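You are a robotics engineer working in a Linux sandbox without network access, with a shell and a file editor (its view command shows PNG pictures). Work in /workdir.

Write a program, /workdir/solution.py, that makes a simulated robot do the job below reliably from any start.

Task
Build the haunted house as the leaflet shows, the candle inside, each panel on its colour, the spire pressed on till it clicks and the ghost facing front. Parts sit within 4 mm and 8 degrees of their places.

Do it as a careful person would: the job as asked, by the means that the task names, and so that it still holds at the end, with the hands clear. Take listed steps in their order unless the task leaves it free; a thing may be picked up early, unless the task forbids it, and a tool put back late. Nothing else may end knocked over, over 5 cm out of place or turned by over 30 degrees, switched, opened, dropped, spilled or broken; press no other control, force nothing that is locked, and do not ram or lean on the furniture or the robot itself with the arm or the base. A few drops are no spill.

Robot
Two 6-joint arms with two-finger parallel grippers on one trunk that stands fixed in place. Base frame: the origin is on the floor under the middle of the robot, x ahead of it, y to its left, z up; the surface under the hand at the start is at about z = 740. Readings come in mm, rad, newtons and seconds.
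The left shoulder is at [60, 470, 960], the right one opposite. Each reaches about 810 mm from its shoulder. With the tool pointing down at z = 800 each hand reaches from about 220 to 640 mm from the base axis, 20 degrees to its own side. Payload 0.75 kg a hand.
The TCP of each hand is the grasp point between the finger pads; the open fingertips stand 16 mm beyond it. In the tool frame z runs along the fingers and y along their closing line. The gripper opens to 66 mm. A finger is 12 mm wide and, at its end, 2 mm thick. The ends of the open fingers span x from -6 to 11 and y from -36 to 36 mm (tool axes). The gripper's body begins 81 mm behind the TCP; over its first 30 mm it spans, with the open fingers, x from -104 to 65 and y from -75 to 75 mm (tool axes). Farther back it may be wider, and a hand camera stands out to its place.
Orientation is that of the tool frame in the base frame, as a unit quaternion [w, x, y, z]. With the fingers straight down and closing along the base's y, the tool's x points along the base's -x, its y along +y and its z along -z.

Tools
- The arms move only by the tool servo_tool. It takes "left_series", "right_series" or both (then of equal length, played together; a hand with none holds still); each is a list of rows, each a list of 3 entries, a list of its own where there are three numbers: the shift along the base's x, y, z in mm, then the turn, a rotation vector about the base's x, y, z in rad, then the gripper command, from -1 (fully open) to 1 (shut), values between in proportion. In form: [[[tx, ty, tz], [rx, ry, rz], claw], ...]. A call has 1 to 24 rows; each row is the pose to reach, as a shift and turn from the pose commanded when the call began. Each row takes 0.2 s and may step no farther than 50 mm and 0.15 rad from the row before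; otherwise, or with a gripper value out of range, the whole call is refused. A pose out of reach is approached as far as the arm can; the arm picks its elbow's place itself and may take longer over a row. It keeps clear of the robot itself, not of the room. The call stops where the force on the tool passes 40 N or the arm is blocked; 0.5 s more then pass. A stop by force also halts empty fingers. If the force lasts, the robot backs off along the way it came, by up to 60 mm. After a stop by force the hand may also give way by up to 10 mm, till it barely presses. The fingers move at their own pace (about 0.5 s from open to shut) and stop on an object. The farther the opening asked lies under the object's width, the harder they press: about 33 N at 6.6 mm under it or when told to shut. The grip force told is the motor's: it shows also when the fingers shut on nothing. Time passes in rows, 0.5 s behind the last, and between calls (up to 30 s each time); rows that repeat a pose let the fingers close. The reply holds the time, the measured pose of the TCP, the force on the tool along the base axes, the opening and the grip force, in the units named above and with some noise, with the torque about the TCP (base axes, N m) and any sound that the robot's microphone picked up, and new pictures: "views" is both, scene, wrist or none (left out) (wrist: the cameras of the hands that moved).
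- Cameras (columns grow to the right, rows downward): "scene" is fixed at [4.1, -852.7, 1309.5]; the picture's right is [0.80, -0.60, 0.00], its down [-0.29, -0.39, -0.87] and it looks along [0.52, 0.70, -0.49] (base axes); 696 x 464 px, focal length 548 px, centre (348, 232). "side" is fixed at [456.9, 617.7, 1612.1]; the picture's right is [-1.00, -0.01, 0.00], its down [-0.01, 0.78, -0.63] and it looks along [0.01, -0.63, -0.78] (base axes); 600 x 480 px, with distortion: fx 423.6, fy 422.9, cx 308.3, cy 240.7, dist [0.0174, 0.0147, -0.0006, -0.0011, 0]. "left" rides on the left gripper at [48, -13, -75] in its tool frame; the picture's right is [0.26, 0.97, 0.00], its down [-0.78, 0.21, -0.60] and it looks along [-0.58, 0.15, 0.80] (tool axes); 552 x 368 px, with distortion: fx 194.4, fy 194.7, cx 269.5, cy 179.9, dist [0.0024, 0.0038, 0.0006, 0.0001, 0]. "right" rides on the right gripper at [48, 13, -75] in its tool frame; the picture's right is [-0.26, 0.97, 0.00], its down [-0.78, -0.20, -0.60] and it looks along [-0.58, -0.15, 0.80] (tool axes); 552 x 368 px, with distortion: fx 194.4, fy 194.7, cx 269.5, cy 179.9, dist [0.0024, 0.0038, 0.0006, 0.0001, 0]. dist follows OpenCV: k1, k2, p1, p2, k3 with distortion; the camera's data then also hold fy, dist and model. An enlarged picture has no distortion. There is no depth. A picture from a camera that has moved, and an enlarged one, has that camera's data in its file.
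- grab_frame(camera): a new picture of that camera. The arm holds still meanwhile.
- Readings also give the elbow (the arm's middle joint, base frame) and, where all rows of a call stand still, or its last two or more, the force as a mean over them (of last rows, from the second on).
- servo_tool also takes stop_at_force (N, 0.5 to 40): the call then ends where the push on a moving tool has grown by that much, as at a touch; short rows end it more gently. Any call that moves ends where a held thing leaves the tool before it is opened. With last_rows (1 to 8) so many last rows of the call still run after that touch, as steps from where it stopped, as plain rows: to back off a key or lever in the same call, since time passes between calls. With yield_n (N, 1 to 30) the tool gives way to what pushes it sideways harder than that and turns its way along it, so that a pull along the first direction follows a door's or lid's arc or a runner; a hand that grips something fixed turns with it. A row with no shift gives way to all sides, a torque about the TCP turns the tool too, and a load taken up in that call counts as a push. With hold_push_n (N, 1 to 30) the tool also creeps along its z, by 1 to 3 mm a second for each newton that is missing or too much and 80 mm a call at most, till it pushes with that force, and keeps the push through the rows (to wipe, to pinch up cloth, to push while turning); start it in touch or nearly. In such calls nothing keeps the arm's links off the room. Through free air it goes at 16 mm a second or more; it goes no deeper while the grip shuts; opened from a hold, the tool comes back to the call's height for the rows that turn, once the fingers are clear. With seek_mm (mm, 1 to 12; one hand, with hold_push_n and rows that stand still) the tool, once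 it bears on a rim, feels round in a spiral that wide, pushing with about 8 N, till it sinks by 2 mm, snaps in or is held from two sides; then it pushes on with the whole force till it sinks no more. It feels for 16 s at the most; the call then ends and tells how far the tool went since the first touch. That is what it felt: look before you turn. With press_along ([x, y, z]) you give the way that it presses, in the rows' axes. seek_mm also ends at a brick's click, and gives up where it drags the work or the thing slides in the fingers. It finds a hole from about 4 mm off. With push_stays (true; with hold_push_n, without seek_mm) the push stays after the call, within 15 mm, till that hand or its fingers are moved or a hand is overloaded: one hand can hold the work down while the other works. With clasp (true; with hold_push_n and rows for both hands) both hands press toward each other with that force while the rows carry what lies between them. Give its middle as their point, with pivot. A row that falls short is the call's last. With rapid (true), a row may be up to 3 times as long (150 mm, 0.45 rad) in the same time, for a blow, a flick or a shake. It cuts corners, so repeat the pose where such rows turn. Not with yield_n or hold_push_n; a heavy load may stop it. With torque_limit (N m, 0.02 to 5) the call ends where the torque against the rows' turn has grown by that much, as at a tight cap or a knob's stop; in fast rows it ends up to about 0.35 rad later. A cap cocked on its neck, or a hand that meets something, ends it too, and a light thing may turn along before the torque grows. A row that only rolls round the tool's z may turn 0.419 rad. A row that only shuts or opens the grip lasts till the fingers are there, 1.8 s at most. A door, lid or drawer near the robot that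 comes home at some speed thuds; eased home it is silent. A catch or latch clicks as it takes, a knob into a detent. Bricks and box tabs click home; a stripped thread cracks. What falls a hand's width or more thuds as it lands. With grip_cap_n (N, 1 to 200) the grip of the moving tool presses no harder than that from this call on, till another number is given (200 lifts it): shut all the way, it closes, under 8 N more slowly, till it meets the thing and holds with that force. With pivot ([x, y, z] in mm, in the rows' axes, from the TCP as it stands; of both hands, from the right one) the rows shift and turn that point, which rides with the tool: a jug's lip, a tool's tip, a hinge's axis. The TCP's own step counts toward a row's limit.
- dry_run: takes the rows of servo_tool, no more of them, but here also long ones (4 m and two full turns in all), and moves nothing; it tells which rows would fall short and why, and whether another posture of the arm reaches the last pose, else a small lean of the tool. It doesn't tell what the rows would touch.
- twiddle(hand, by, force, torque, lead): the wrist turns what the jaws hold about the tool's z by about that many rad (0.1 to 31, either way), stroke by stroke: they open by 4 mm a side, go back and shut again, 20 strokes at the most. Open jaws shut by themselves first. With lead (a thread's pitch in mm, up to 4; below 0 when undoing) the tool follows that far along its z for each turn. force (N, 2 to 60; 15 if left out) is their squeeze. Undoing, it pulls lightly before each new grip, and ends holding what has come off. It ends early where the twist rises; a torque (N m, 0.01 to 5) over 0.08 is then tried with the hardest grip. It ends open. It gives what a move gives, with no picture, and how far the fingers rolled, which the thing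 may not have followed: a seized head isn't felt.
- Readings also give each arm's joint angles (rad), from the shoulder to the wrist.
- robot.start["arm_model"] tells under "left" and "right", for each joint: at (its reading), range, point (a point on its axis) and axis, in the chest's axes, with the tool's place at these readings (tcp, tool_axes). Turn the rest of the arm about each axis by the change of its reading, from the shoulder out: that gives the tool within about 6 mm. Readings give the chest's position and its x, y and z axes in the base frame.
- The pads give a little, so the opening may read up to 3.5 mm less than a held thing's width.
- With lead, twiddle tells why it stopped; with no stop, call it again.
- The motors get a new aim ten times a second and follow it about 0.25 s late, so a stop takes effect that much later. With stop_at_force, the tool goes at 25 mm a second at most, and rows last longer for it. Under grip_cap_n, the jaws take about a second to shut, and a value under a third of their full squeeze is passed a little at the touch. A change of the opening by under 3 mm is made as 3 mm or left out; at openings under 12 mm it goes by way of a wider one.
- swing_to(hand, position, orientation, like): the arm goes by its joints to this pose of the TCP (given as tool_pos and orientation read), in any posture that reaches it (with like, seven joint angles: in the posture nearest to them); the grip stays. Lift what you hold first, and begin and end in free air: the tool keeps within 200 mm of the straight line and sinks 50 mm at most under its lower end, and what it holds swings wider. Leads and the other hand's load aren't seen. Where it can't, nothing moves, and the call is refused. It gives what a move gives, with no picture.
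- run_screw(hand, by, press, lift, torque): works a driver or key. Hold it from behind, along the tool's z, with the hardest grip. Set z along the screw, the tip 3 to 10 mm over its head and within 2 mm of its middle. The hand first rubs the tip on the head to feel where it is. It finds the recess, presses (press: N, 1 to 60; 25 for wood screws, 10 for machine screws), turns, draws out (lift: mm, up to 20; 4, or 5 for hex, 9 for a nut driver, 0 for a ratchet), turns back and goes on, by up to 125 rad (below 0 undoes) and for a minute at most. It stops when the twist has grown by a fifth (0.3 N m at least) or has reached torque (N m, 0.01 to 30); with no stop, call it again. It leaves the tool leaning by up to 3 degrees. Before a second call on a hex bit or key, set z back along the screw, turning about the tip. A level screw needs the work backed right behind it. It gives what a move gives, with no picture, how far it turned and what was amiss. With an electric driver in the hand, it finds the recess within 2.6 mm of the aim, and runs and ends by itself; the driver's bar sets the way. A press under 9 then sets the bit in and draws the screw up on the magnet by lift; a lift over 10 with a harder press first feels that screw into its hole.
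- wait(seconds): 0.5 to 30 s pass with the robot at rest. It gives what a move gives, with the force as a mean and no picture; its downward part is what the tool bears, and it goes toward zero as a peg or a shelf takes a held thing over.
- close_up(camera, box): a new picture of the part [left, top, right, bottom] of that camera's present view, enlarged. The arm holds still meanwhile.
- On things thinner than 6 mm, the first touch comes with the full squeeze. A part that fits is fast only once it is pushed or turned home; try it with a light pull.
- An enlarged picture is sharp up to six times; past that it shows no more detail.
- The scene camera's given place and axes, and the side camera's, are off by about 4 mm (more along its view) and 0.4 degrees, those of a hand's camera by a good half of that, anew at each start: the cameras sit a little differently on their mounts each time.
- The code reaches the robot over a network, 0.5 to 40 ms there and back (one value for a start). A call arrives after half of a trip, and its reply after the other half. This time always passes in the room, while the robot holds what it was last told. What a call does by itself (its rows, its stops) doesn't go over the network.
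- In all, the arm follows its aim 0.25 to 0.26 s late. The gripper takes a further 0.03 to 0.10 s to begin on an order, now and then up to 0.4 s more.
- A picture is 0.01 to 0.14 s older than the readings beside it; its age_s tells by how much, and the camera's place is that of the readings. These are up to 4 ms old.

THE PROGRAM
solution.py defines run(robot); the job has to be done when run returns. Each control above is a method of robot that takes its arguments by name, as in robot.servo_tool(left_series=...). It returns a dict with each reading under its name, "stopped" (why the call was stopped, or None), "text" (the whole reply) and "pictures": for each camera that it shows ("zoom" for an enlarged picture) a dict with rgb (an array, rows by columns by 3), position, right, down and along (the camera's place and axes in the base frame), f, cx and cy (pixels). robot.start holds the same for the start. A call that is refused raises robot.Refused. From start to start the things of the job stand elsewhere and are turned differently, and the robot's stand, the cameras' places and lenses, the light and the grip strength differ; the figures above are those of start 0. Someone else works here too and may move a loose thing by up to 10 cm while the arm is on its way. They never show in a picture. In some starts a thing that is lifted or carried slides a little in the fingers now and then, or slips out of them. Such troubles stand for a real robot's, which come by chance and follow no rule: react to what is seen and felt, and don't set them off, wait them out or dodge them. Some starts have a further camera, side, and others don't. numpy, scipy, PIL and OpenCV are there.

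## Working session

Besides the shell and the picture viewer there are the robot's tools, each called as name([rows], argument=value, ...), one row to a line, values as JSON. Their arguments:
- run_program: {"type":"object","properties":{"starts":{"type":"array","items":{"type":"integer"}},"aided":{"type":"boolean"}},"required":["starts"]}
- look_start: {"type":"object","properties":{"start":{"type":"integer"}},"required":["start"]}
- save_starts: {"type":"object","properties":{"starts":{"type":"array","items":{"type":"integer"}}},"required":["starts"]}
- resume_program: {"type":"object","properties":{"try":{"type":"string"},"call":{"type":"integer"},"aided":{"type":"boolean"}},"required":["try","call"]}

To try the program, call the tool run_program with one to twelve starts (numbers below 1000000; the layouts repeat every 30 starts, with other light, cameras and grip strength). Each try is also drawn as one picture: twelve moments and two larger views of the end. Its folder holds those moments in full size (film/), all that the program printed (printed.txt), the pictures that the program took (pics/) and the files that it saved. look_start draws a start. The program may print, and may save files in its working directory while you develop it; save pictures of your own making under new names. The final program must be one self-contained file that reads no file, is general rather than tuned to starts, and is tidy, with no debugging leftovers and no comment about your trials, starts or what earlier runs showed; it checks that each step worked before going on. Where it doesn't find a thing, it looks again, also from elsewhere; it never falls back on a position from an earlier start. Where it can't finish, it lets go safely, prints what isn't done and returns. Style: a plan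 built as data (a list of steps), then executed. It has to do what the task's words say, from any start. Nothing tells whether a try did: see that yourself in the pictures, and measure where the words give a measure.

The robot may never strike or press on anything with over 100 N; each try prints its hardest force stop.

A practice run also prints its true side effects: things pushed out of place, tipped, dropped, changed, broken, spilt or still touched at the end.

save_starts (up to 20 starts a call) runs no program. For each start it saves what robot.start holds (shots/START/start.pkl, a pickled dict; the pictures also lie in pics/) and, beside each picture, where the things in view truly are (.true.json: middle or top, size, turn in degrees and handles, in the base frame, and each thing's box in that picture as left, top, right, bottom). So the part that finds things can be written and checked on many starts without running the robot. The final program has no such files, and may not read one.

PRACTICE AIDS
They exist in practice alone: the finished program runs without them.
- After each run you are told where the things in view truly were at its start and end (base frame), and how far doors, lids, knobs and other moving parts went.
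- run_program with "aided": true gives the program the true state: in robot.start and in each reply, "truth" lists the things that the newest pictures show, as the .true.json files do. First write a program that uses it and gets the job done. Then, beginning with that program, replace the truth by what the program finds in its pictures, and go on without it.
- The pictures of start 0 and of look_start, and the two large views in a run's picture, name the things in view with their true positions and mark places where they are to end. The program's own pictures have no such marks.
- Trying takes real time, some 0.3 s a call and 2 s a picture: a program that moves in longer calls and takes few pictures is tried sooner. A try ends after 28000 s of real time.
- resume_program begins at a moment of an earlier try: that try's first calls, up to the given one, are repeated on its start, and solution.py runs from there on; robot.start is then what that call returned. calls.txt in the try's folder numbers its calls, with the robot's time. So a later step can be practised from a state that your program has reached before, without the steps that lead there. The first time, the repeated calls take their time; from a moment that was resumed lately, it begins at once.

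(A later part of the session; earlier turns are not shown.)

```bash
cd /workdir && cat src/d_see.py src/e_scene.py
```

```text
# ---------------------------------------------------------------- seeing

def camera_pose(picture):
    u, _, v = np.linalg.svd(np.c_[picture['right'], picture['down'], picture['along']])
    return pose(picture['position'], u @ v)


def sample(image, pixels):
    shape = pixels.shape[:-1]
    flat = pixels.reshape(-1, 2).astype(np.float32)
    flat = np.pad(flat, ((0, -len(flat) % 1024), (0, 0))).reshape(-1, 1024, 2)
    values = cv2.remap(image, flat, None, cv2.INTER_LINEAR, borderMode=cv2.BORDER_REPLICATE)
    return values.reshape(flat.shape[0] * 1024, -1)[:int(np.prod(shape))].reshape(*shape, -1)


def thinned(chosen, most):
    """The numbers of the chosen ones; evenly spread where they are too many."""
    numbers = np.flatnonzero(chosen)
    return numbers[np.linspace(0, len(numbers) - 1, min(most, len(numbers))).astype(int)]


def cast(eye, rays, scenery):
    """For each ray the distance to what it meets first, that solid, its owner and its colour."""
    depth = np.where(rays[:, 2] < -0.05, (TABLE_Z - eye[2]) / np.minimum(rays[:, 2], -0.05), 1e4)
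    solids, owners = np.zeros(len(rays), np.int64), np.zeros(len(rays), np.int64)
    colours = np.tile(log_colour(TABLE), (len(rays), 1))
    for owner, T, model in scenery:
        origin, local = (eye - T[:3, 3]) @ T[:3, :3], rays @ T[:3, :3]
        for solid in model.solids if aimed_at(model, origin, local).any() else ():
            near = np.flatnonzero(aimed_at(solid, origin, local))
            if len(near):
                reach, normals = solid.hit(origin, local[near])
                first = reach < depth[near]
                at = near[first]
                depth[at], solids[at], owners[at] = reach[first], id(solid), id(owner)
                colours[at] = np.nan if solid.colour is None else solid.colour + shade(normals[first] @ T[2, :3])[:, None]
    return depth, solids, owners, colours


def aimed_at(body, origin, rays):
    """Which rays pass through the ball round a solid or a model."""
    to_middle = body.middle - origin
    tangent = to_middle @ to_middle - body.radius ** 2
    return rays @ to_middle > (np.sqrt(tangent) if tangent > 0 else -np.inf)


def shade(normal_z):
    return np.log(0.72 + 0.28 * normal_z)


class Picture:
    """An enlarged picture of a hand camera; it holds while that arm stays where it is."""

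    def __init__(self, arm, data):
        self.arm, self.rgb = arm, data['rgb']
        self.f, self.centre = data['f'], np.array([data['cx'], data['cy']]) - 0.5
        self.size = np.array(self.rgb.shape[1::-1])
        self.plain = self.rgb.astype(np.float32)
        self.log = np.log(cv2.GaussianBlur(self.plain, (0, 0), 0.6) + BLACK_LEVEL)
        self.soft = cv2.blur(self.log, (5, 5))
        arm.refine(camera_pose(data) @ inverse(arm.mount), 1e-4)

    @property
    def pose(self):
        return self.arm.pose @ self.arm.eye

    def pixels(self, seen):
        """Where points, given in the camera's frame, lie in the picture."""
        return self.centre + self.f * seen[..., :2] / np.maximum(seen[..., 2:], 1.0)

    def holds(self, pixels, margin=2):
        return ((pixels > margin) & (pixels < self.size - 1 - margin)).all(-1)

    def rays(self, pixels):
        return unit(np.c_[(pixels - self.centre) / self.f, np.ones(len(pixels))])

    def outline(self, parts, T, scenery, spacing=4.0, most=700):
        """Points on the edges that should show of these parts, which are posed in the frame T."""
        view = inverse(self.pose) @ T
        ends, ids = [], []
        for local, model in parts:
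            eye = inverse(view @ local)[:3, 3]
            for solid in model.solids:
                if solid.sharp:
                    facing = np.einsum('ijk,ik->ij', solid.normals, unit(eye - solid.ends[:, 0]))
                    rim = (facing[:, 0] > 0) != (facing[:, 1] > 0)
                    crease = (facing.min(1) > 0.05) & (np.abs(np.diff(solid.normals @ (T @ local)[2, :3])[:, 0]) > 0.8)
                    ends.append(apply(local, solid.ends[rim | crease]))
                    ids += [id(solid)] * len(ends[-1])
        ends, ids = np.concatenate(ends), np.array(ids)
        drawn = np.clip(self.pixels(apply(view, ends)), -self.size, 2 * self.size)
        lengths = np.linalg.norm(drawn[:, 1] - drawn[:, 0], axis=1)
        marks = np.arange(spacing / 2, lengths.sum(), spacing)
        which = np.searchsorted(lengths.cumsum(), marks)
        share = ((lengths.cumsum()[which] - marks) / lengths[which])[:, None]
        edges = Edges(ends[which, 0] * share + ends[which, 1] * (1 - share), unit(ends[which, 1] - ends[which, 0]), ids[which])
        pixels, _, seen = edges.drawn(self, view)
        edges = edges.only(thinned(self.holds(pixels, 4) & (seen[:, 2] > 15), 2 * most))
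        if not len(edges):
            return edges
        pixels, normals, seen = edges.drawn(self, view)
        probes = (pixels + np.array([-0.3, 0.3, -2.0, 2.0])[:, None, None] * normals).reshape(-1, 2)
        scenery = scenery(T) + [(parts, T @ local, model) for local, model in parts]
        met = cast(self.pose[:3, 3], self.rays(probes) @ self.pose[:3, :3].T, scenery)
        depth, solids, owners, colours = (a.reshape(4, len(pixels), *a.shape[1:]) for a in met)
        ground = self.pose[:3, 3] + self.rays(pixels) @ self.pose[:3, :3].T * depth[2:, :, None]
        unknown = (solids[2:] == 0) & ((np.abs(ground[..., 0] - 460) > 190) | (np.abs(ground[..., 1]) > 600))
        beyond = sample(self.soft, pixels + np.array([-6.0, 6.0])[:, None, None] * normals) - self.arm.balance
        for k in (0, 2):
            colours[k:k + 2] = np.where((unknown & (solids[k:k + 2] == 0))[..., None], beyond, colours[k:k + 2])
        reach = np.linalg.norm(seen, axis=1)
        in_view = (solids[:2] == edges.solids).any(0) & (depth[:2].min(0) > reach - 3 - reach / self.f * 6)
        in_view &= (depth[2:] > reach - 3 - reach / self.f * 25).all(0) | (owners[2:] == id(parts)).all(0)
        edges.steps = colours[3] - colours[2]
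        with np.errstate(invalid='ignore'):
            steady = np.abs(edges.steps - (colours[1] - colours[0])).max(1) < 0.45
            plain = (np.linalg.norm(edges.steps, axis=1) > 0.12) | (edges.steps.std(1) > 0.02)
            return edges.only(thinned(in_view & steady & plain, most))

    def strength(self, edges, before, after):
        """How well the colour steps from before to after agree with those that the edges should show."""
        expected = edges.steps[:, None]
        step = after - before
        light, expected_light = step.mean(-1), expected.mean(-1)
        tint = expected - expected_light[..., None]
        tint_size = np.linalg.norm(tint, axis=-1)
        by_tint = (step * tint).sum(-1) / np.maximum(tint_size, 0.08)
        sure = np.clip(np.abs(expected_light) / 0.35 - 0.6, 0, 1)
        by_light = sure * light * np.sign(expected_light) + (1 - sure) * 0.4 * np.abs(light)
        return (2 * by_tint + by_light) / (2 * tint_size + np.abs(expected_light) + 0.15)

    def responses(self, edges, view, reach, stride):
        """The edges' strength at steps along their normals."""
        pixels, normals, _ = edges.drawn(self, view)
        count = int(np.ceil(reach / stride))
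        half = max(1, int(round(1.0 / stride)))
        steps = np.arange(-count - half, count + half + 1) * stride
        spots = pixels[:, None] + steps[None, :, None] * normals[:, None]
        along = normals[:, None, ::-1] * [1, -1]
        profile = sum(sample(self.log, spots + k * along) for k in (-1.3, 0, 1.3)) / 3
        response = self.strength(edges, profile[:, :-2 * half], profile[:, 2 * half:])
        return steps[half:-half], response * self.holds(spots[:, half:-half], 1)

    def crossing(self, edges, view, near):
        """Where, close to these offsets along the normals, the colour is halfway between both sides."""
        pixels, normals, _ = edges.drawn(self, view)
        steps = np.arange(-4, 5) * 0.5
        spots = pixels[:, None] + (near[:, None] + steps)[..., None] * normals[:, None]
        along = normals[:, None, ::-1] * [1, -1]
        profile = sum(sample(self.plain, spots + k * along) for k in (-1.3, 0, 1.3)) / 3
        change = profile[:, -1] - profile[:, 0]
        slope = np.maximum((np.diff(profile, axis=1) * change[:, None]).sum(-1), 0) ** 2 + 1e-9
        return near + (slope * (steps[1:] - 0.25)).sum(1) / slope.sum(1)

    def fit(self, parts, T, cover, scenery):
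        """Fits the parts as one body, from pose T with this covariance in that frame; scenery(T) tells what else is there."""
        camera = inverse(self.pose)
        edges = self.outline(parts, T, scenery)
        if len(edges) < 12:
            return Fit(T)
        J = edges.gradient(self, camera @ T)
        doubt = np.sqrt(np.einsum('ij,jk,ik->i', J, cover, J))
        reach = float(np.clip(3 * np.percentile(doubt, 80), 4, 90))
        x, prior = self.vote(edges, camera @ T, cover, reach), np.linalg.inv(cover + 1e-10 * np.eye(6))
        for turn, width in enumerate([min(max(reach / 4, 3), 10), min(max(reach / 8, 2.5), 5), 2.5, 2, 2]):
            if turn in (0, 3) and np.abs(J @ x).max() > 1.5:
                edges = self.outline(parts, T @ from_twist(x), scenery)
                if len(edges) < 12:
                    return Fit(T)
            view = camera @ T @ from_twist(x)
            J = edges.gradient(self, view)
            steps, response = self.responses(edges, view, width + 1, 0.5)
            peaks = (response[:, 1:-1] >= response[:, :-2]) & (response[:, 1:-1] > response[:, 2:])
            rating = np.minimum(response[:, 1:-1], 0.7) * peaks * np.exp(-0.5 * (steps[1:-1] / width) ** 2)
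            best = rating.argmax(1)
            power = (response[:, 1:-1] * peaks)[np.arange(len(edges)), best]
            offsets, sure = self.crossing(edges, view, steps[best + 1]), np.clip(power / 0.15 - 0.6, 0, 1)
            step = np.zeros(6)
            for _ in range(4):
                miss = offsets - J @ step
                weights = sure / (1 + (miss / (0.45 * width)) ** 2) ** 2
                information = (J.T * weights) @ J / EDGE_NOISE ** 2
                step = np.linalg.solve(information + prior, (J.T * weights) @ offsets / EDGE_NOISE ** 2 - prior @ x)
            x = to_twist(from_twist(x) @ from_twist(step))
        good = (sure > 0.4) & (np.abs(miss) < 1.3)
        measured = x + np.linalg.lstsq(information, prior @ x, rcond=1e-9)[0]
        contrast = np.minimum((edges.steps ** 2).sum(1), 0.3) * (edges.steps.std(1) > 1e-6)
        share = np.average(good, weights=contrast + 0.01)
        return Fit(T @ from_twist(x), measured, information, share, int(good.sum()), float(x @ prior @ x), edges, good)

    def vote(self, edges, view, cover, reach):
        """The twist, among those that the covariance allows, that lays most edges on the picture's."""
        J = edges.gradient(self, view)
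        few = thinned(np.ones(len(edges)), 220)
        stride = max(1.0, reach / 30)
        steps, response = self.responses(edges.only(few), view, reach * 1.3, stride)
        response = np.clip(response, -0.15, 0.45).astype(np.float32)
        values, vectors = np.linalg.eigh(cover)
        root = vectors * np.sqrt(np.maximum(values, 0))
        lever = J[few] @ root
        random = np.random.default_rng(1)
        guesses = np.zeros((1, 6))
        for blur, size in ((reach / 8, 1.2), (reach / 14, 0.45), (reach / 28, 0.2), (0, 0.07)):
            table = cv2.dilate(response, np.ones((1, 2 * int(blur / stride) + 1), np.uint8))
            trials = np.r_[guesses, np.repeat(guesses, 2400 // len(guesses), 0) + size * random.normal(size=(2400, 6))]
            at = np.rint((trials @ lever.T - steps[0]) / stride).astype(int).clip(0, len(steps) - 1)
            scores = table[np.arange(len(few)), at].mean(1) - 0.002 * (trials ** 2).sum(1)
            guesses = trials[np.argsort(-scores)[:24]]
        return root @ guesses[0]


EDGE_NOISE = 1.5


@dataclass
class Edges:
    points: np.ndarray
    directions: np.ndarray
    solids: np.ndarray
    steps: np.ndarray = None    # the change of colour across each one

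    def __len__(self):
        return len(self.points)

    def only(self, which):
        return Edges(*(None if a is None else a[which] for a in vars(self).values()))

    def drawn(self, picture, view):
        """Their pixels, their normals in the picture and their places in the camera's frame."""
        seen = apply(view, self.points)
        pixels = picture.pixels(seen)
        along = unit(picture.pixels(seen + 0.1 * self.directions @ view[:3, :3].T) - pixels)
        return pixels, along[:, ::-1] * [-1, 1], seen

    def gradient(self, picture, view):
        """How a twist of the thing moves each edge along its normal, in pixels."""
        _, normals, seen = self.drawn(picture, view)
        g = picture.f / seen[:, 2:] * np.c_[normals, -(normals * seen[:, :2]).sum(1) / seen[:, 2]] @ view[:3, :3]
        return np.c_[g, np.cross(self.points, g)]


@dataclass
class Fit:
    pose: np.ndarray
    twist: np.ndarray = None
    information: np.ndarray = None
    share: float = 0.0
    count: int = 0
    surprise: float = 0.0
    edges: Edges = None
    good: np.ndarray = None

    @property
    def sound(self):
        return self.share >= 0.55 and self.count >= 20 and self.surprise < 30


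# ---------------------------------------------------------------- the scene

class Space:
    """Obstacles: some posed models, a floor, the robot's stand and the leaflet leaning back behind the things."""

    def __init__(self, posed, floor=TABLE_Z, back=np.inf):
        self.points = np.concatenate([np.zeros((0, 3))] + [apply(T, model.cloud) for T, model in posed]).T
        self.broad = [(inverse(T), solid) for T, model in posed for solid in model.solids if solid.radius > 60]
        self.floor, self.back = floor, back

    def leeway(self, poses, model):
        """How far a model in these poses keeps from the floor, the leaflet and the robot's stand and shoulders."""
        x, y, z = (poses[..., k, :3] @ model.corners.T + poses[..., k, 3:] for k in range(3))
        rooms = [z - self.floor, self.back - x + 0.52 * (z - TABLE_Z), np.maximum(x - 180, z - 865),
                 np.maximum(np.hypot(x - 60, np.abs(y) - 470) - 85, z - 1005), x - 60 + 1000 * (model is FOREARM)]
        return np.min(rooms, axis=0).min(-1)

    def clearance(self, body, enough=15.0):
        """How far these posed models keep from the obstacles; at most enough."""
        least = enough
        for T, model in body:
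            corners = apply(T, model.corners)
            low, high = corners.min(0), corners.max(0)
            least = min(least, self.leeway(T, model))
            near = ((self.points > low[:, None] - least) & (self.points < high[:, None] + least)).all(0)
            if near.any():
                near = T[:3, :3].T @ (self.points[:, near] - T[:3, 3:])
                for solid in model.solids:
                    close = (np.abs(near - solid.middle[:, None]) < solid.half[:, None] + least).all(0)
                    if close.any():
                        least = min(least, solid.distance(near[:, close].T).min())
                for view, solid in self.broad:
                    least = min(least, solid.distance(apply(view, corners)).min())
            if least < 0:
                break
        return least


TABLE_X, TABLE_Y = (185, 740), (-680, 680)
FIT_NOISE = spread(0.15, 0.15, 0.06, 0.06)
IN_RACK = spread(0.7, 0.4, 2.2, 2)


class Scene:
    """The arms and the things, and looking at them."""

    def __init__(self, robot):
        self.robot, self.belief = robot, Belief()
        self.arms = [Arm(robot, self.belief, side) for side in ('left', 'right')]
        self.things = {name: Thing(self.belief, name, model) for name, model in kit().items()}
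        self.floor, self.front, self.back = TABLE_Z + 145, TABLE_X[0], np.inf
        for rack, parts in RACKED.items():
            for name, place in parts.items():
                self.things[name].put(self.things[rack], pose(place), IN_RACK)

    def other(self, arm):
        return self.arms[arm is self.arms[0]]

    def present(self, but=()):
        return [thing for thing in self.things.values() if thing.found and thing not in but]

    def family(self, thing):
        """The thing and all that rides on it."""
        children = [child for child in self.things.values() if child.placed and child.holder is thing]
        return [thing] + [member for child in children for member in self.family(child)]

    def parts(self, thing):
        """The models of a thing's family, posed in its frame."""
        frame = inverse(thing.pose)
        return [(frame @ member.pose, member.model) for member in self.family(thing)]

    def space(self, but=(), more=()):
        """The obstacles that stand still."""
        standing = [(thing.pose, thing.model) for thing in self.present(but) if thing.holder not in self.arms]
        return Space(standing + list(more), self.floor, self.back)

    def scenery(self, viewer, but=()):
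        other = self.other(viewer)
        return ([(thing, thing.pose, thing.model) for thing in self.present(but)] + [(other, *limb) for limb in other.body(other.q)]
                + [(viewer, viewer.pose, fingers_model(round(viewer.opening)))])

    def picture(self, arm, points=None):
        """A picture of this hand's camera, enlarged on these points up to some three pixels a millimetre."""
        lens = arm.lens
        size = np.array(lens['rgb'].shape[1::-1])
        low, high = np.zeros(2), size
        if points is not None:
            seen = apply(inverse(arm.pose @ arm.eye), points)
            pixels = np.clip([lens['cx'], lens['cy']] + lens['f'] * seen[:, :2] / np.maximum(seen[:, 2:], 5), 0, size)
            least = max(1 / 6, lens['f'] / max(seen[:, 2].mean(), 5) / 3)
            extent = size * min(max(((np.ptp(pixels, axis=0) + 16) / size).max(), least), 1)
            low = np.clip((pixels.min(0) + pixels.max(0) - extent) / 2, 0, size - extent)
            high = low + extent
        box = [int(round(v)) for v in (*low, *high)]
        return Picture(arm, self.robot.close_up(camera=arm.side, box=box)['pictures']['zoom'])

    def relation(self, picture, thing):
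        """How the filter's errors move the thing against the camera, in its own frame."""
        return adjoint(inverse(thing.pose)) @ (thing.jacobian() - picture.arm.jacobian(of_camera=True))

    def fit(self, picture, thing, laden=False):
        """Fits a thing, alone or with all that rides on it, within what is believed."""
        H, parts, others = self.relation(picture, thing), self.parts(thing), self.scenery(picture.arm, self.family(thing))
        cover, count = H @ self.belief.cover @ H.T + np.diag(4 * FIT_NOISE ** 2), len(parts) if laden else 1
        return picture.fit(parts[:count], thing.pose, cover, lambda T: others + [(None, T @ local, model) for local, model in parts[count:]])

    def take(self, picture, thing, fit):
        """Takes a fit into the filter. A model's size is a little off, which tells most along the view."""
        points = fit.edges.points[fit.good]
        middle, size = points.mean(0), max(4 * points.std(0).max(), 10)
        ray = middle - (inverse(thing.pose) @ picture.pose)[:3, 3]
        noise = np.diag(FIT_NOISE ** 2 + np.r_[0, 0, 0, [(0.4 / size) ** 2] * 3])
        noise[:3, :3] += np.outer(ray, ray) * (0.3 / size) ** 2
        shift = adjoint(pose(middle))
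        self.belief.correct(self.relation(picture, thing), fit.twist, fit.information,
                            shift @ noise @ shift.T * (1 + 10 * max(0.95 - fit.share, 0)) ** 2)
```

```bash
cd /workdir && cat src/g_find.py
```

```text
# ---------------------------------------------------------------- finding

def light_and_tint(colours):
    light = colours.mean(-1)
    return light, colours - light[..., None]


class Template:
    """How some parts, taken as one body, look from all round: spots on them with their colours, and a halo."""

    INNER, HALO = 90, 36
    WAYS = np.array([tool_axes(2.39996 * k, np.arccos(1 - (k + 0.5) / 60)) for k in range(120)])

    def __init__(self, parts):
        self.parts, self.model = parts, parts[0][1]
        corners = np.concatenate([apply(T, model.corners) for T, model in parts])
        self.middle = (corners.min(0) + corners.max(0)) / 2
        self.radius = np.linalg.norm(corners - self.middle, axis=1).max()
        solids = [solid for _, model in parts for solid in model.solids]
        self.colours, numbers = np.unique([solid.colour for solid in solids], axis=0, return_inverse=True)
        self.numbers = dict(zip(map(id, solids), numbers.ravel()))

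    @functools.lru_cache(None)
    def seen_along(self, way):
        axes, random = self.WAYS[way], np.random.default_rng(0)
        rim = 6 + 0.1 * self.radius
        ticks, pitch = np.linspace(-1, 1, 48, retstep=True)
        plane = np.stack(np.meshgrid(ticks, ticks), -1).reshape(-1, 2) @ axes[:, :2].T * (self.radius + 1.5 * rim)
        eye, aloft = -500 * axes[:, 2], pose(5000 * UP - self.middle)
        rays = unit(plane - eye)
        depth, solids, _, _ = cast(eye + 5000 * UP, rays, [(None, aloft @ T, model) for T, model in self.parts])
        hits = np.flatnonzero(solids)
        numbers = np.array([self.numbers[solid] for solid in solids[hits]])
        chosen = np.resize(np.argsort(random.exponential(size=len(hits)) * np.sqrt(np.bincount(numbers)[numbers])), self.INNER)
        away = cv2.distanceTransform((solids == 0).reshape(48, 48).astype(np.uint8), cv2.DIST_L2, 3).ravel()
        halo = np.argsort(np.abs(away * pitch * (self.radius + 1.5 * rim) - rim) + 3 * random.random(len(away)))[:self.HALO]
        return self.middle + np.r_[eye + (rays * depth[:, None])[hits[chosen]], plane[halo]], numbers[chosen]

    def spots(self, views):
        """For each view of the body its spots, then its halo, and the numbers of the spots' colours."""
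        sights = np.einsum('ni,nij->nj', views[:, :3, :3] @ self.middle + views[:, :3, 3], views[:, :3, :3])
        ways, which = np.unique((sights @ self.WAYS[:, :, 2].T).argmax(1), return_inverse=True)
        return [np.array(column)[which] for column in zip(*map(self.seen_along, ways))]


class Palette:
    """A picture's colours, balanced on the table, for searching things in it."""

    def __init__(self, picture, camera, scenery):
        self.picture, self.camera, self.maps = picture, camera, {}
        width, height = picture.size
        grid = np.stack(np.meshgrid(np.arange(1.5, width + 2, 4), np.arange(1.5, height + 2, 4)), -1)
        rays = picture.rays(grid.reshape(-1, 2)) @ camera[:3, :3].T
        depth, solids, _, _ = cast(camera[:3, 3], rays, scenery)
        spots = camera[:3, 3] + rays * depth[:, None]
        self.depth = cv2.erode(np.where(solids, depth, 1e4).reshape(grid.shape[:2]), np.ones((2, 2)))
        colours = cv2.GaussianBlur(picture.log, (0, 0), 0.8) - log_colour(TABLE).astype(np.float32)
        bare = (solids == 0) & (spots[:, 0] > 260) & (spots[:, 0] < 640) & (np.abs(spots[:, 1]) < 560)
        light, tint = light_and_tint(sample(cv2.blur(colours, (3, 3)), grid).reshape(-1, 3)[thinned(bare, 900)])
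        if len(light) > 100:
            likely = (light > np.percentile(light, 85) - 0.35) * np.exp(-(tint ** 2).sum(1) / 0.15 ** 2)
            kin = (np.linalg.norm(tint[:, None] - tint, axis=-1) < 0.02) * likely
            table = kin[kin.sum(1).argmax()] > 0
            picture.arm.balance = np.median(light[table]) + np.median(tint[table], axis=0)
        light, self.tint = light_and_tint(colours - picture.arm.balance.astype(np.float32))
        off_tint = (self.tint ** 2).sum(-1)
        table = np.exp(-0.5 * (off_tint / 0.025 ** 2 + (light / 0.3) ** 2))
        self.light = light - cv2.GaussianBlur(light * table, (0, 0), 22) / (cv2.GaussianBlur(table, (0, 0), 22) + 0.005)
        self.no_table = 1 - np.exp(-0.5 * (off_tint / 0.04 ** 2 + (self.light / np.where(self.light > 0, 0.11, 0.4)) ** 2))

    def likeness(self, colour):
        """For each pixel, from 0 to 1, how well it shows this colour."""
        if tuple(colour) not in self.maps:
            light, tint = light_and_tint(colour - log_colour(TABLE))
            off_tint = ((self.tint - tint) ** 2).sum(-1) / (0.045 + 0.25 * norm(tint)) ** 2
            off_light = ((self.light - light) / np.where(self.light > light, 0.3, 0.55)) ** 2
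            self.maps[tuple(colour)] = (np.exp(-0.5 * (off_tint + off_light)) * self.no_table).astype(np.float32)
        return self.maps[tuple(colour)]

    def lookup(self, seen):
        """The rows and columns of points in the camera's frame, and how far behind them the known things lie."""
        pixels = np.rint(self.picture.pixels(seen.astype(np.float32)))
        inside = self.picture.holds(pixels, 0)
        columns, rows = np.moveaxis((pixels * inside[..., None]).astype(int), -1, 0)
        return rows, columns, inside * self.depth[rows // 4, columns // 4] - np.linalg.norm(seen, axis=-1)

    def scores(self, template, poses):
        """How well the template's colours show at each pose, and end at its outline."""
        views = inverse(self.camera) @ poses
        points, numbers = template.spots(views)
        rows, columns, behind = self.lookup(points @ views[:, :3, :3].transpose(0, 2, 1) + views[:, None, :3, 3])
        maps, n = np.array([self.likeness(colour) for colour in template.colours]), template.INNER
        inner = ((behind[:, :n] > -8) * (maps[numbers, rows[:, :n], columns[:, :n]] - 0.15)).mean(1)
        halo, bare, at = behind[:, n:] > -40, behind[:, n:] > 3000, (rows[:, n:], columns[:, n:])
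        outer = ((halo * np.maximum(maps.max(0)[at], 0.6 * bare * self.no_table[at])).sum(1) + 1) / (halo.sum(1) + 2)
        return inner - outer * min(1.0, 45 / template.radius)

    def sightings(self, template, level=TABLE_Z, near=None, most=3):
        """The likeliest poses of a thing that rests at this level, anywhere or near a point, with their scores."""
        model = template.model
        step, random = max(5.0, model.radius / 9), np.random.default_rng(3)
        places = np.stack(np.meshgrid(np.arange(*TABLE_X, step), np.arange(*TABLE_Y, step), [level]), -1).reshape(-1, 3)
        if near is not None:
            places = places[np.linalg.norm(places[:, :2] - near[:2], axis=1) < 170]
        likeness = cv2.GaussianBlur(np.max([self.likeness(colour) for colour in template.colours], axis=0), (0, 0), 3)
        trials = []
        for lean, rest in zip(model.leans, model.rests):
            rows, columns, behind = self.lookup(apply(inverse(self.camera), places + apply(rest, model.middle)))
            chosen = places[thinned((behind > -8) * likeness[rows, columns] > 0.12, 1500)]
            turns = 1 if lean else model.turns
            for yaw in np.arange(0, 360 / turns, 18) if turns else [0]:
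                trials.append(flat_poses(chosen, np.full(len(chosen), yaw * DEG)) @ rest)
        trials = np.concatenate(trials)
        if not len(trials):
            return []
        scores = np.concatenate([self.scores(template, trials[k:k + 2000]) for k in range(0, len(trials), 2000)])
        found = []
        while len(found) < 2 * most and scores.max() > -0.15:
            T = trials[scores.argmax()]
            apart = np.linalg.norm(trials[:, :3, 3] - T[:3, 3], axis=1) / model.radius
            scores[apart + np.linalg.norm(trials[:, :3, :3] - T[:3, :3], axis=(1, 2)) / 2 < 0.9] = -1
            for size in (0.7, 0.4, 0.2, 0.1):
                noise = random.normal(size=(80, 3)) * size * (np.arange(80) > 0)[:, None]
                middle = apply(T, model.middle)
                nearby = flat_poses(middle + noise * [step, step, 0], noise[:, 2] * 15 * DEG) @ pose(-middle) @ T
                rated = self.scores(template, nearby)
                T = nearby[rated.argmax()]
            found.append((rated.max(), T))
        found.sort(key=lambda entry: -entry[0])
        return [(score, T) for k, (score, T) in enumerate(found)
                if not any(norm((T - other)[:3, 3]) < 0.4 * model.radius and np.allclose(T[:3, :3], other[:3, :3], atol=0.4)
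                           for _, other in found[:k])][:most]


def patch(middle, length, width):
    return np.array([(middle[0] + i * length, middle[1] + j * width, BOARD_Z) for i in (-1, 0, 1) for j in (-1, 0, 1)])


def landmarks(thing, T=None):
    """Some points of a thing, for judging how well it shows."""
    model = thing.model
    points = model.cloud[thinned(model.cloud[:, 2] >= min(0, model.high[2]) - 0.5, 24)]
    return apply(thing.pose if T is None else T, points)


def around(points, margin):
    return (points + margin * np.r_[np.eye(3), -np.eye(3)][:, None]).reshape(-1, 3)


def support(thing):
    """The thing on the table that this one rides on, or else itself."""
    return support(thing.holder) if isinstance(thing.holder, Thing) else thing


def away_from(seen):
    """A bias against lines of sight that have been used."""
    return lambda sights: sum((4 * np.exp(2 * (sights @ sight - 1)) for sight in seen), np.zeros(len(sights)))


STILL, NUDGED = np.zeros(6), spread(0.8, 0.05, 0.02, 0.4)


class Finder:
    """Calibrates the arms on the base, and finds things and finds them again."""

    OVERVIEWS = [(400, 370), (560, 360), (380, 130), (580, 140), (470, 520), (320, 400)]

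    def __init__(self, scene, mover):
        self.scene, self.mover = scene, mover
        self.overviews, self.postures = [], {arm: [] for arm in scene.arms}

    def survey(self):
        scene = self.scene
        for arm in scene.arms:
            arm.get_in_step()
        for arm in scene.arms:
            self.mover.park(scene.other(arm))
            self.calibrate(arm)
            for x, y in self.OVERVIEWS[:3]:
                self.overview(arm, (x, y * arm.flank))
        for thing in scene.things.values():
            if not thing.found and thing.holder is None:
                self.search(thing)
        corners = np.concatenate([apply(thing.pose, thing.model.corners) for thing in scene.present()])
        scene.floor, scene.front, scene.back = TABLE_Z, corners[:, 0].min(), corners[:, 0].max() + 10
        self.overviews = []

    def calibrate(self, arm):
        """Looks at the base from six unlike postures, which tells how the joints truly stand."""
        base, seen = self.scene.things['base'], 0
        for distance, slope in [(480, 60), (330, 45), (330, 65), (380, 35), (300, 50), (330, 50)] * 2:
            points = landmarks(base) if base.found else patch((460, 0), 150, 150)
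            if seen < 6 and self.look_from_elsewhere(arm, points, distance, slope=slope, through=[base]):
                picture = self.scene.picture(arm, points + 0.3 * (points - points.mean(0)) if seen else None)
                seen += base.found and self.track(picture, base, STILL) or self.identify(picture, base)
        if seen < 4:
            raise Trouble(f'the {arm.side} camera does not find the base')

    def look_from_elsewhere(self, arm, points, distance, **wishes):
        there = self.mover.watch(arm, points, distance, unlike=self.postures[arm][-8:], **wishes)
        self.postures[arm].append(arm.q)
        return there

    def overview(self, arm, middle):
        if self.look_from_elsewhere(arm, patch(middle, 150, 220), 470, slope=60, through=self.scene.present()):
            picture = self.scene.picture(arm, patch(middle, 190, 270))
            hands = [entry for entry in self.scene.scenery(arm) if entry[0] in self.scene.arms]
            self.overviews.append((picture, picture.pose, hands))

    def viewer(self, point):
        """The empty hand that is best placed to look at a point."""
        return max(self.scene.arms, key=lambda arm: arm.flank * point[1] - 1000 * bool(arm.held))

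    def sightings(self, palette, thing, near=None, most=3):
        """Where a thing may be by its colours: its scores, holders and poses."""
        scene, family = self.scene, self.scene.family(thing)
        template, space = Template(scene.parts(thing)), Space([(t.pose, t.model) for t in scene.present(family)], 0)
        found = [(score, None, T) for score, T in palette.sightings(template, near=near, most=most + 2)
                 if space.clearance([(T, thing.model)], 0) > -7]
        rack = scene.things['post rack']
        if thing.name == 'ghost' and rack.found:
            T = rack.pose @ pose(SPARE_HOLE)
            found.append((palette.scores(template, T[None])[0] + 0.3, rack, T))
        return sorted((entry for entry in found if entry[0] > -0.05), key=lambda entry: -entry[0])[:most]

    def identify(self, picture, thing, near=None):
        """Finds a thing in a picture by its colours and then by its outline; True if it is there."""
        scene = self.scene
        palette = Palette(picture, picture.pose, scene.scenery(picture.arm, scene.family(thing)))
        before, fits = (thing.holder, thing.local, thing.placed), []
        for score, holder, T in self.sightings(palette, thing, near):
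            local = T if holder is None else inverse(holder.pose) @ T
            thing.put(holder, local, spread(6, 0.5, 1, 7))
            fit = scene.fit(picture, thing, laden=True)
            if fit.sound and fit.share > 0.6:
                fits.append((fit.share + 0.5 * score, holder, local, fit))
        if not fits:
            thing.put(*before[:2], spread(2, 0.5, 1, 2))
            thing.placed = before[2]
            return False
        _, holder, local, fit = max(fits, key=lambda entry: entry[0])
        thing.put(holder, local, IN_RACK * 2 if holder else spread(60, 0.3, 0.2 + 2 * (local[2, 2] < 0.99), 30))
        scene.take(picture, thing, fit)
        self.track(picture, thing, STILL)
        return True

    def confirm(self, arm, thing):
        """Whether a thing that was just found also shows along another line of sight; if not, it is forgotten."""
        seen = [self.sight(arm, thing)]
        for slope in (40, 55):
            if self.mover.watch(arm, landmarks(thing), 180 + thing.model.radius, slope=slope, bias=away_from(seen)):
                if self.track(self.scene.picture(arm, around(landmarks(thing), 45)), thing, NUDGED, (1, 4)):
                    return True
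                seen.append(self.sight(arm, thing))
        thing.placed = len(seen) == 1
        return thing.placed

    def sight(self, arm, thing):
        return unit(apply(thing.pose, thing.model.middle) - (arm.pose @ arm.eye)[:3, 3])

    def search(self, thing, near=None):
        """Follows up the likeliest sightings in the overviews with a close look, and takes more of them when they run out."""
        scene, tried, hints, read = self.scene, [], [], 0
        thing.placed = False
        flanks = (1, -1) if near is None or near[1] > 0 else (-1, 1)
        places = [(x, y * flank) for x, y in self.OVERVIEWS[3:] + self.OVERVIEWS[:3] for flank in flanks]
        places = places if near is None else [near] * 3 + sorted(places, key=lambda place: norm(near[:2] - place))[:6]
        while True:
            for picture, camera, hands in self.overviews[read:]:
                known = [(other, other.pose, other.model) for other in scene.present()]
                hints += self.sightings(Palette(picture, camera, hands + known), thing)
            read = len(self.overviews)
            hints = [hint for hint in hints if sum(norm(hint[2][:3, 3] - spot) < 45 for spot in tried) < 1 + (hint[0] > 0.3)]
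            if hints and len(tried) < 4 + read:
                T = max(hints, key=lambda hint: hint[0])[2]
                tried.append(T[:3, 3])
                arm, points = self.viewer(T[:3, 3]), landmarks(thing, T)
                if self.look_from_elsewhere(arm, points, 200 + thing.model.radius, slope=45):
                    if self.identify(scene.picture(arm, around(points, 45)), thing, T[:3, 3]) and self.confirm(arm, thing):
                        return True
            elif places:
                place = places.pop(0)
                self.overview(self.viewer(place), place)
            else:
                return False

    def find_again(self, thing):
        """Looks for a thing, and first for what it rides on, where it was last and then farther round."""
        if support(thing) is not thing and not self.find_again(support(thing)):
            return False
        place = apply(thing.pose, thing.model.middle)
        arm = self.viewer(place)
        self.mover.park(self.scene.other(arm))
        for slope in (50, 35) if thing.placed else ():
            if self.look_from_elsewhere(arm, landmarks(thing), 220 + thing.model.radius, slope=slope):
                picture = self.scene.picture(arm, around(landmarks(thing), 100))
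                if self.track(picture, thing, NUDGED if thing.holder is None else IN_RACK) or self.identify(picture, thing, place):
                    break
        else:
            self.overviews = []
            if not self.search(thing, place if place[2] > 0.5 * TABLE_Z else None):
                return False
        thing.missed = False
        return True

    def track(self, picture, thing, doubt, scales=(1, 4, 10)):
        """Measures a thing that may have shifted by about this much, or by a good deal more if that fits better."""
        scene, belief, needed = self.scene, self.scene.belief, 0.0
        before, best = belief.cover, (None, belief.cover)
        for scale in scales if doubt.any() else (1,):
            belief.cover = before.copy()
            thing.loosen(scale * doubt)
            fit = scene.fit(picture, thing)
            if fit.sound and fit.share > needed:
                best, needed = (fit, belief.cover), fit.share + 0.08
                if fit.share > 0.9 or thing.holder not in scene.arms:
                    break
            needed = max(needed, 0.8)
        fit, belief.cover = best
        if fit:
            scene.take(picture, thing, fit)
            if thing.name == 'ghost' and not thing.model.turns:
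                self.find_face(picture, thing)
        return bool(fit)

    def find_face(self, picture, ghost):
        """Tries the ghost's turns for one at which dark eyes and mouth show with white above and below."""
        yaws = np.arange(0, 360, 3) * DEG
        poses = ghost.pose @ flat_poses(np.zeros((len(yaws), 3)), yaws)
        spots = np.array([[apply(T, FACE + height * UP) for height in (0, -5, 5)] for T in poses])
        rays = spots - picture.pose[:3, 3]
        depth = cast(picture.pose[:3, 3], unit(rays).reshape(-1, 3), self.scene.scenery(picture.arm, [ghost]))[0]
        pixels = picture.pixels(apply(inverse(picture.pose), spots))
        shown = ((depth.reshape(rays.shape[:-1]) > np.linalg.norm(rays, axis=-1)) & picture.holds(pixels)).all(1)
        shown &= np.einsum('nij,kj,nki->nk', poses[:, :3, :3], unit(FACE * [1, 1, 0]), unit(rays[:, 0])) < -0.35
        light = sample(cv2.GaussianBlur(picture.log, (0, 0), 1.2), pixels).mean(-1)
        dark = np.clip(light[:, 1:].min(1) - light[:, 0], 0, 1.5)
        best = (shown * (dark - 0.35)).sum(1).argmax()
        if (dark[best][shown[best]] > 0.45).sum() >= max(2, shown[best].sum()):
            ghost.model = ghost_model(True)
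            ghost.put(ghost.holder, ghost.local @ flat_pose(0, 0, 0, yaws[best]), spread(1, 0.5, 1, 1))
            self.scene.belief.loosen(ghost.span, np.diag(spread(0, 0, 0, 4) ** 2))
            self.track(picture, ghost, STILL)
```

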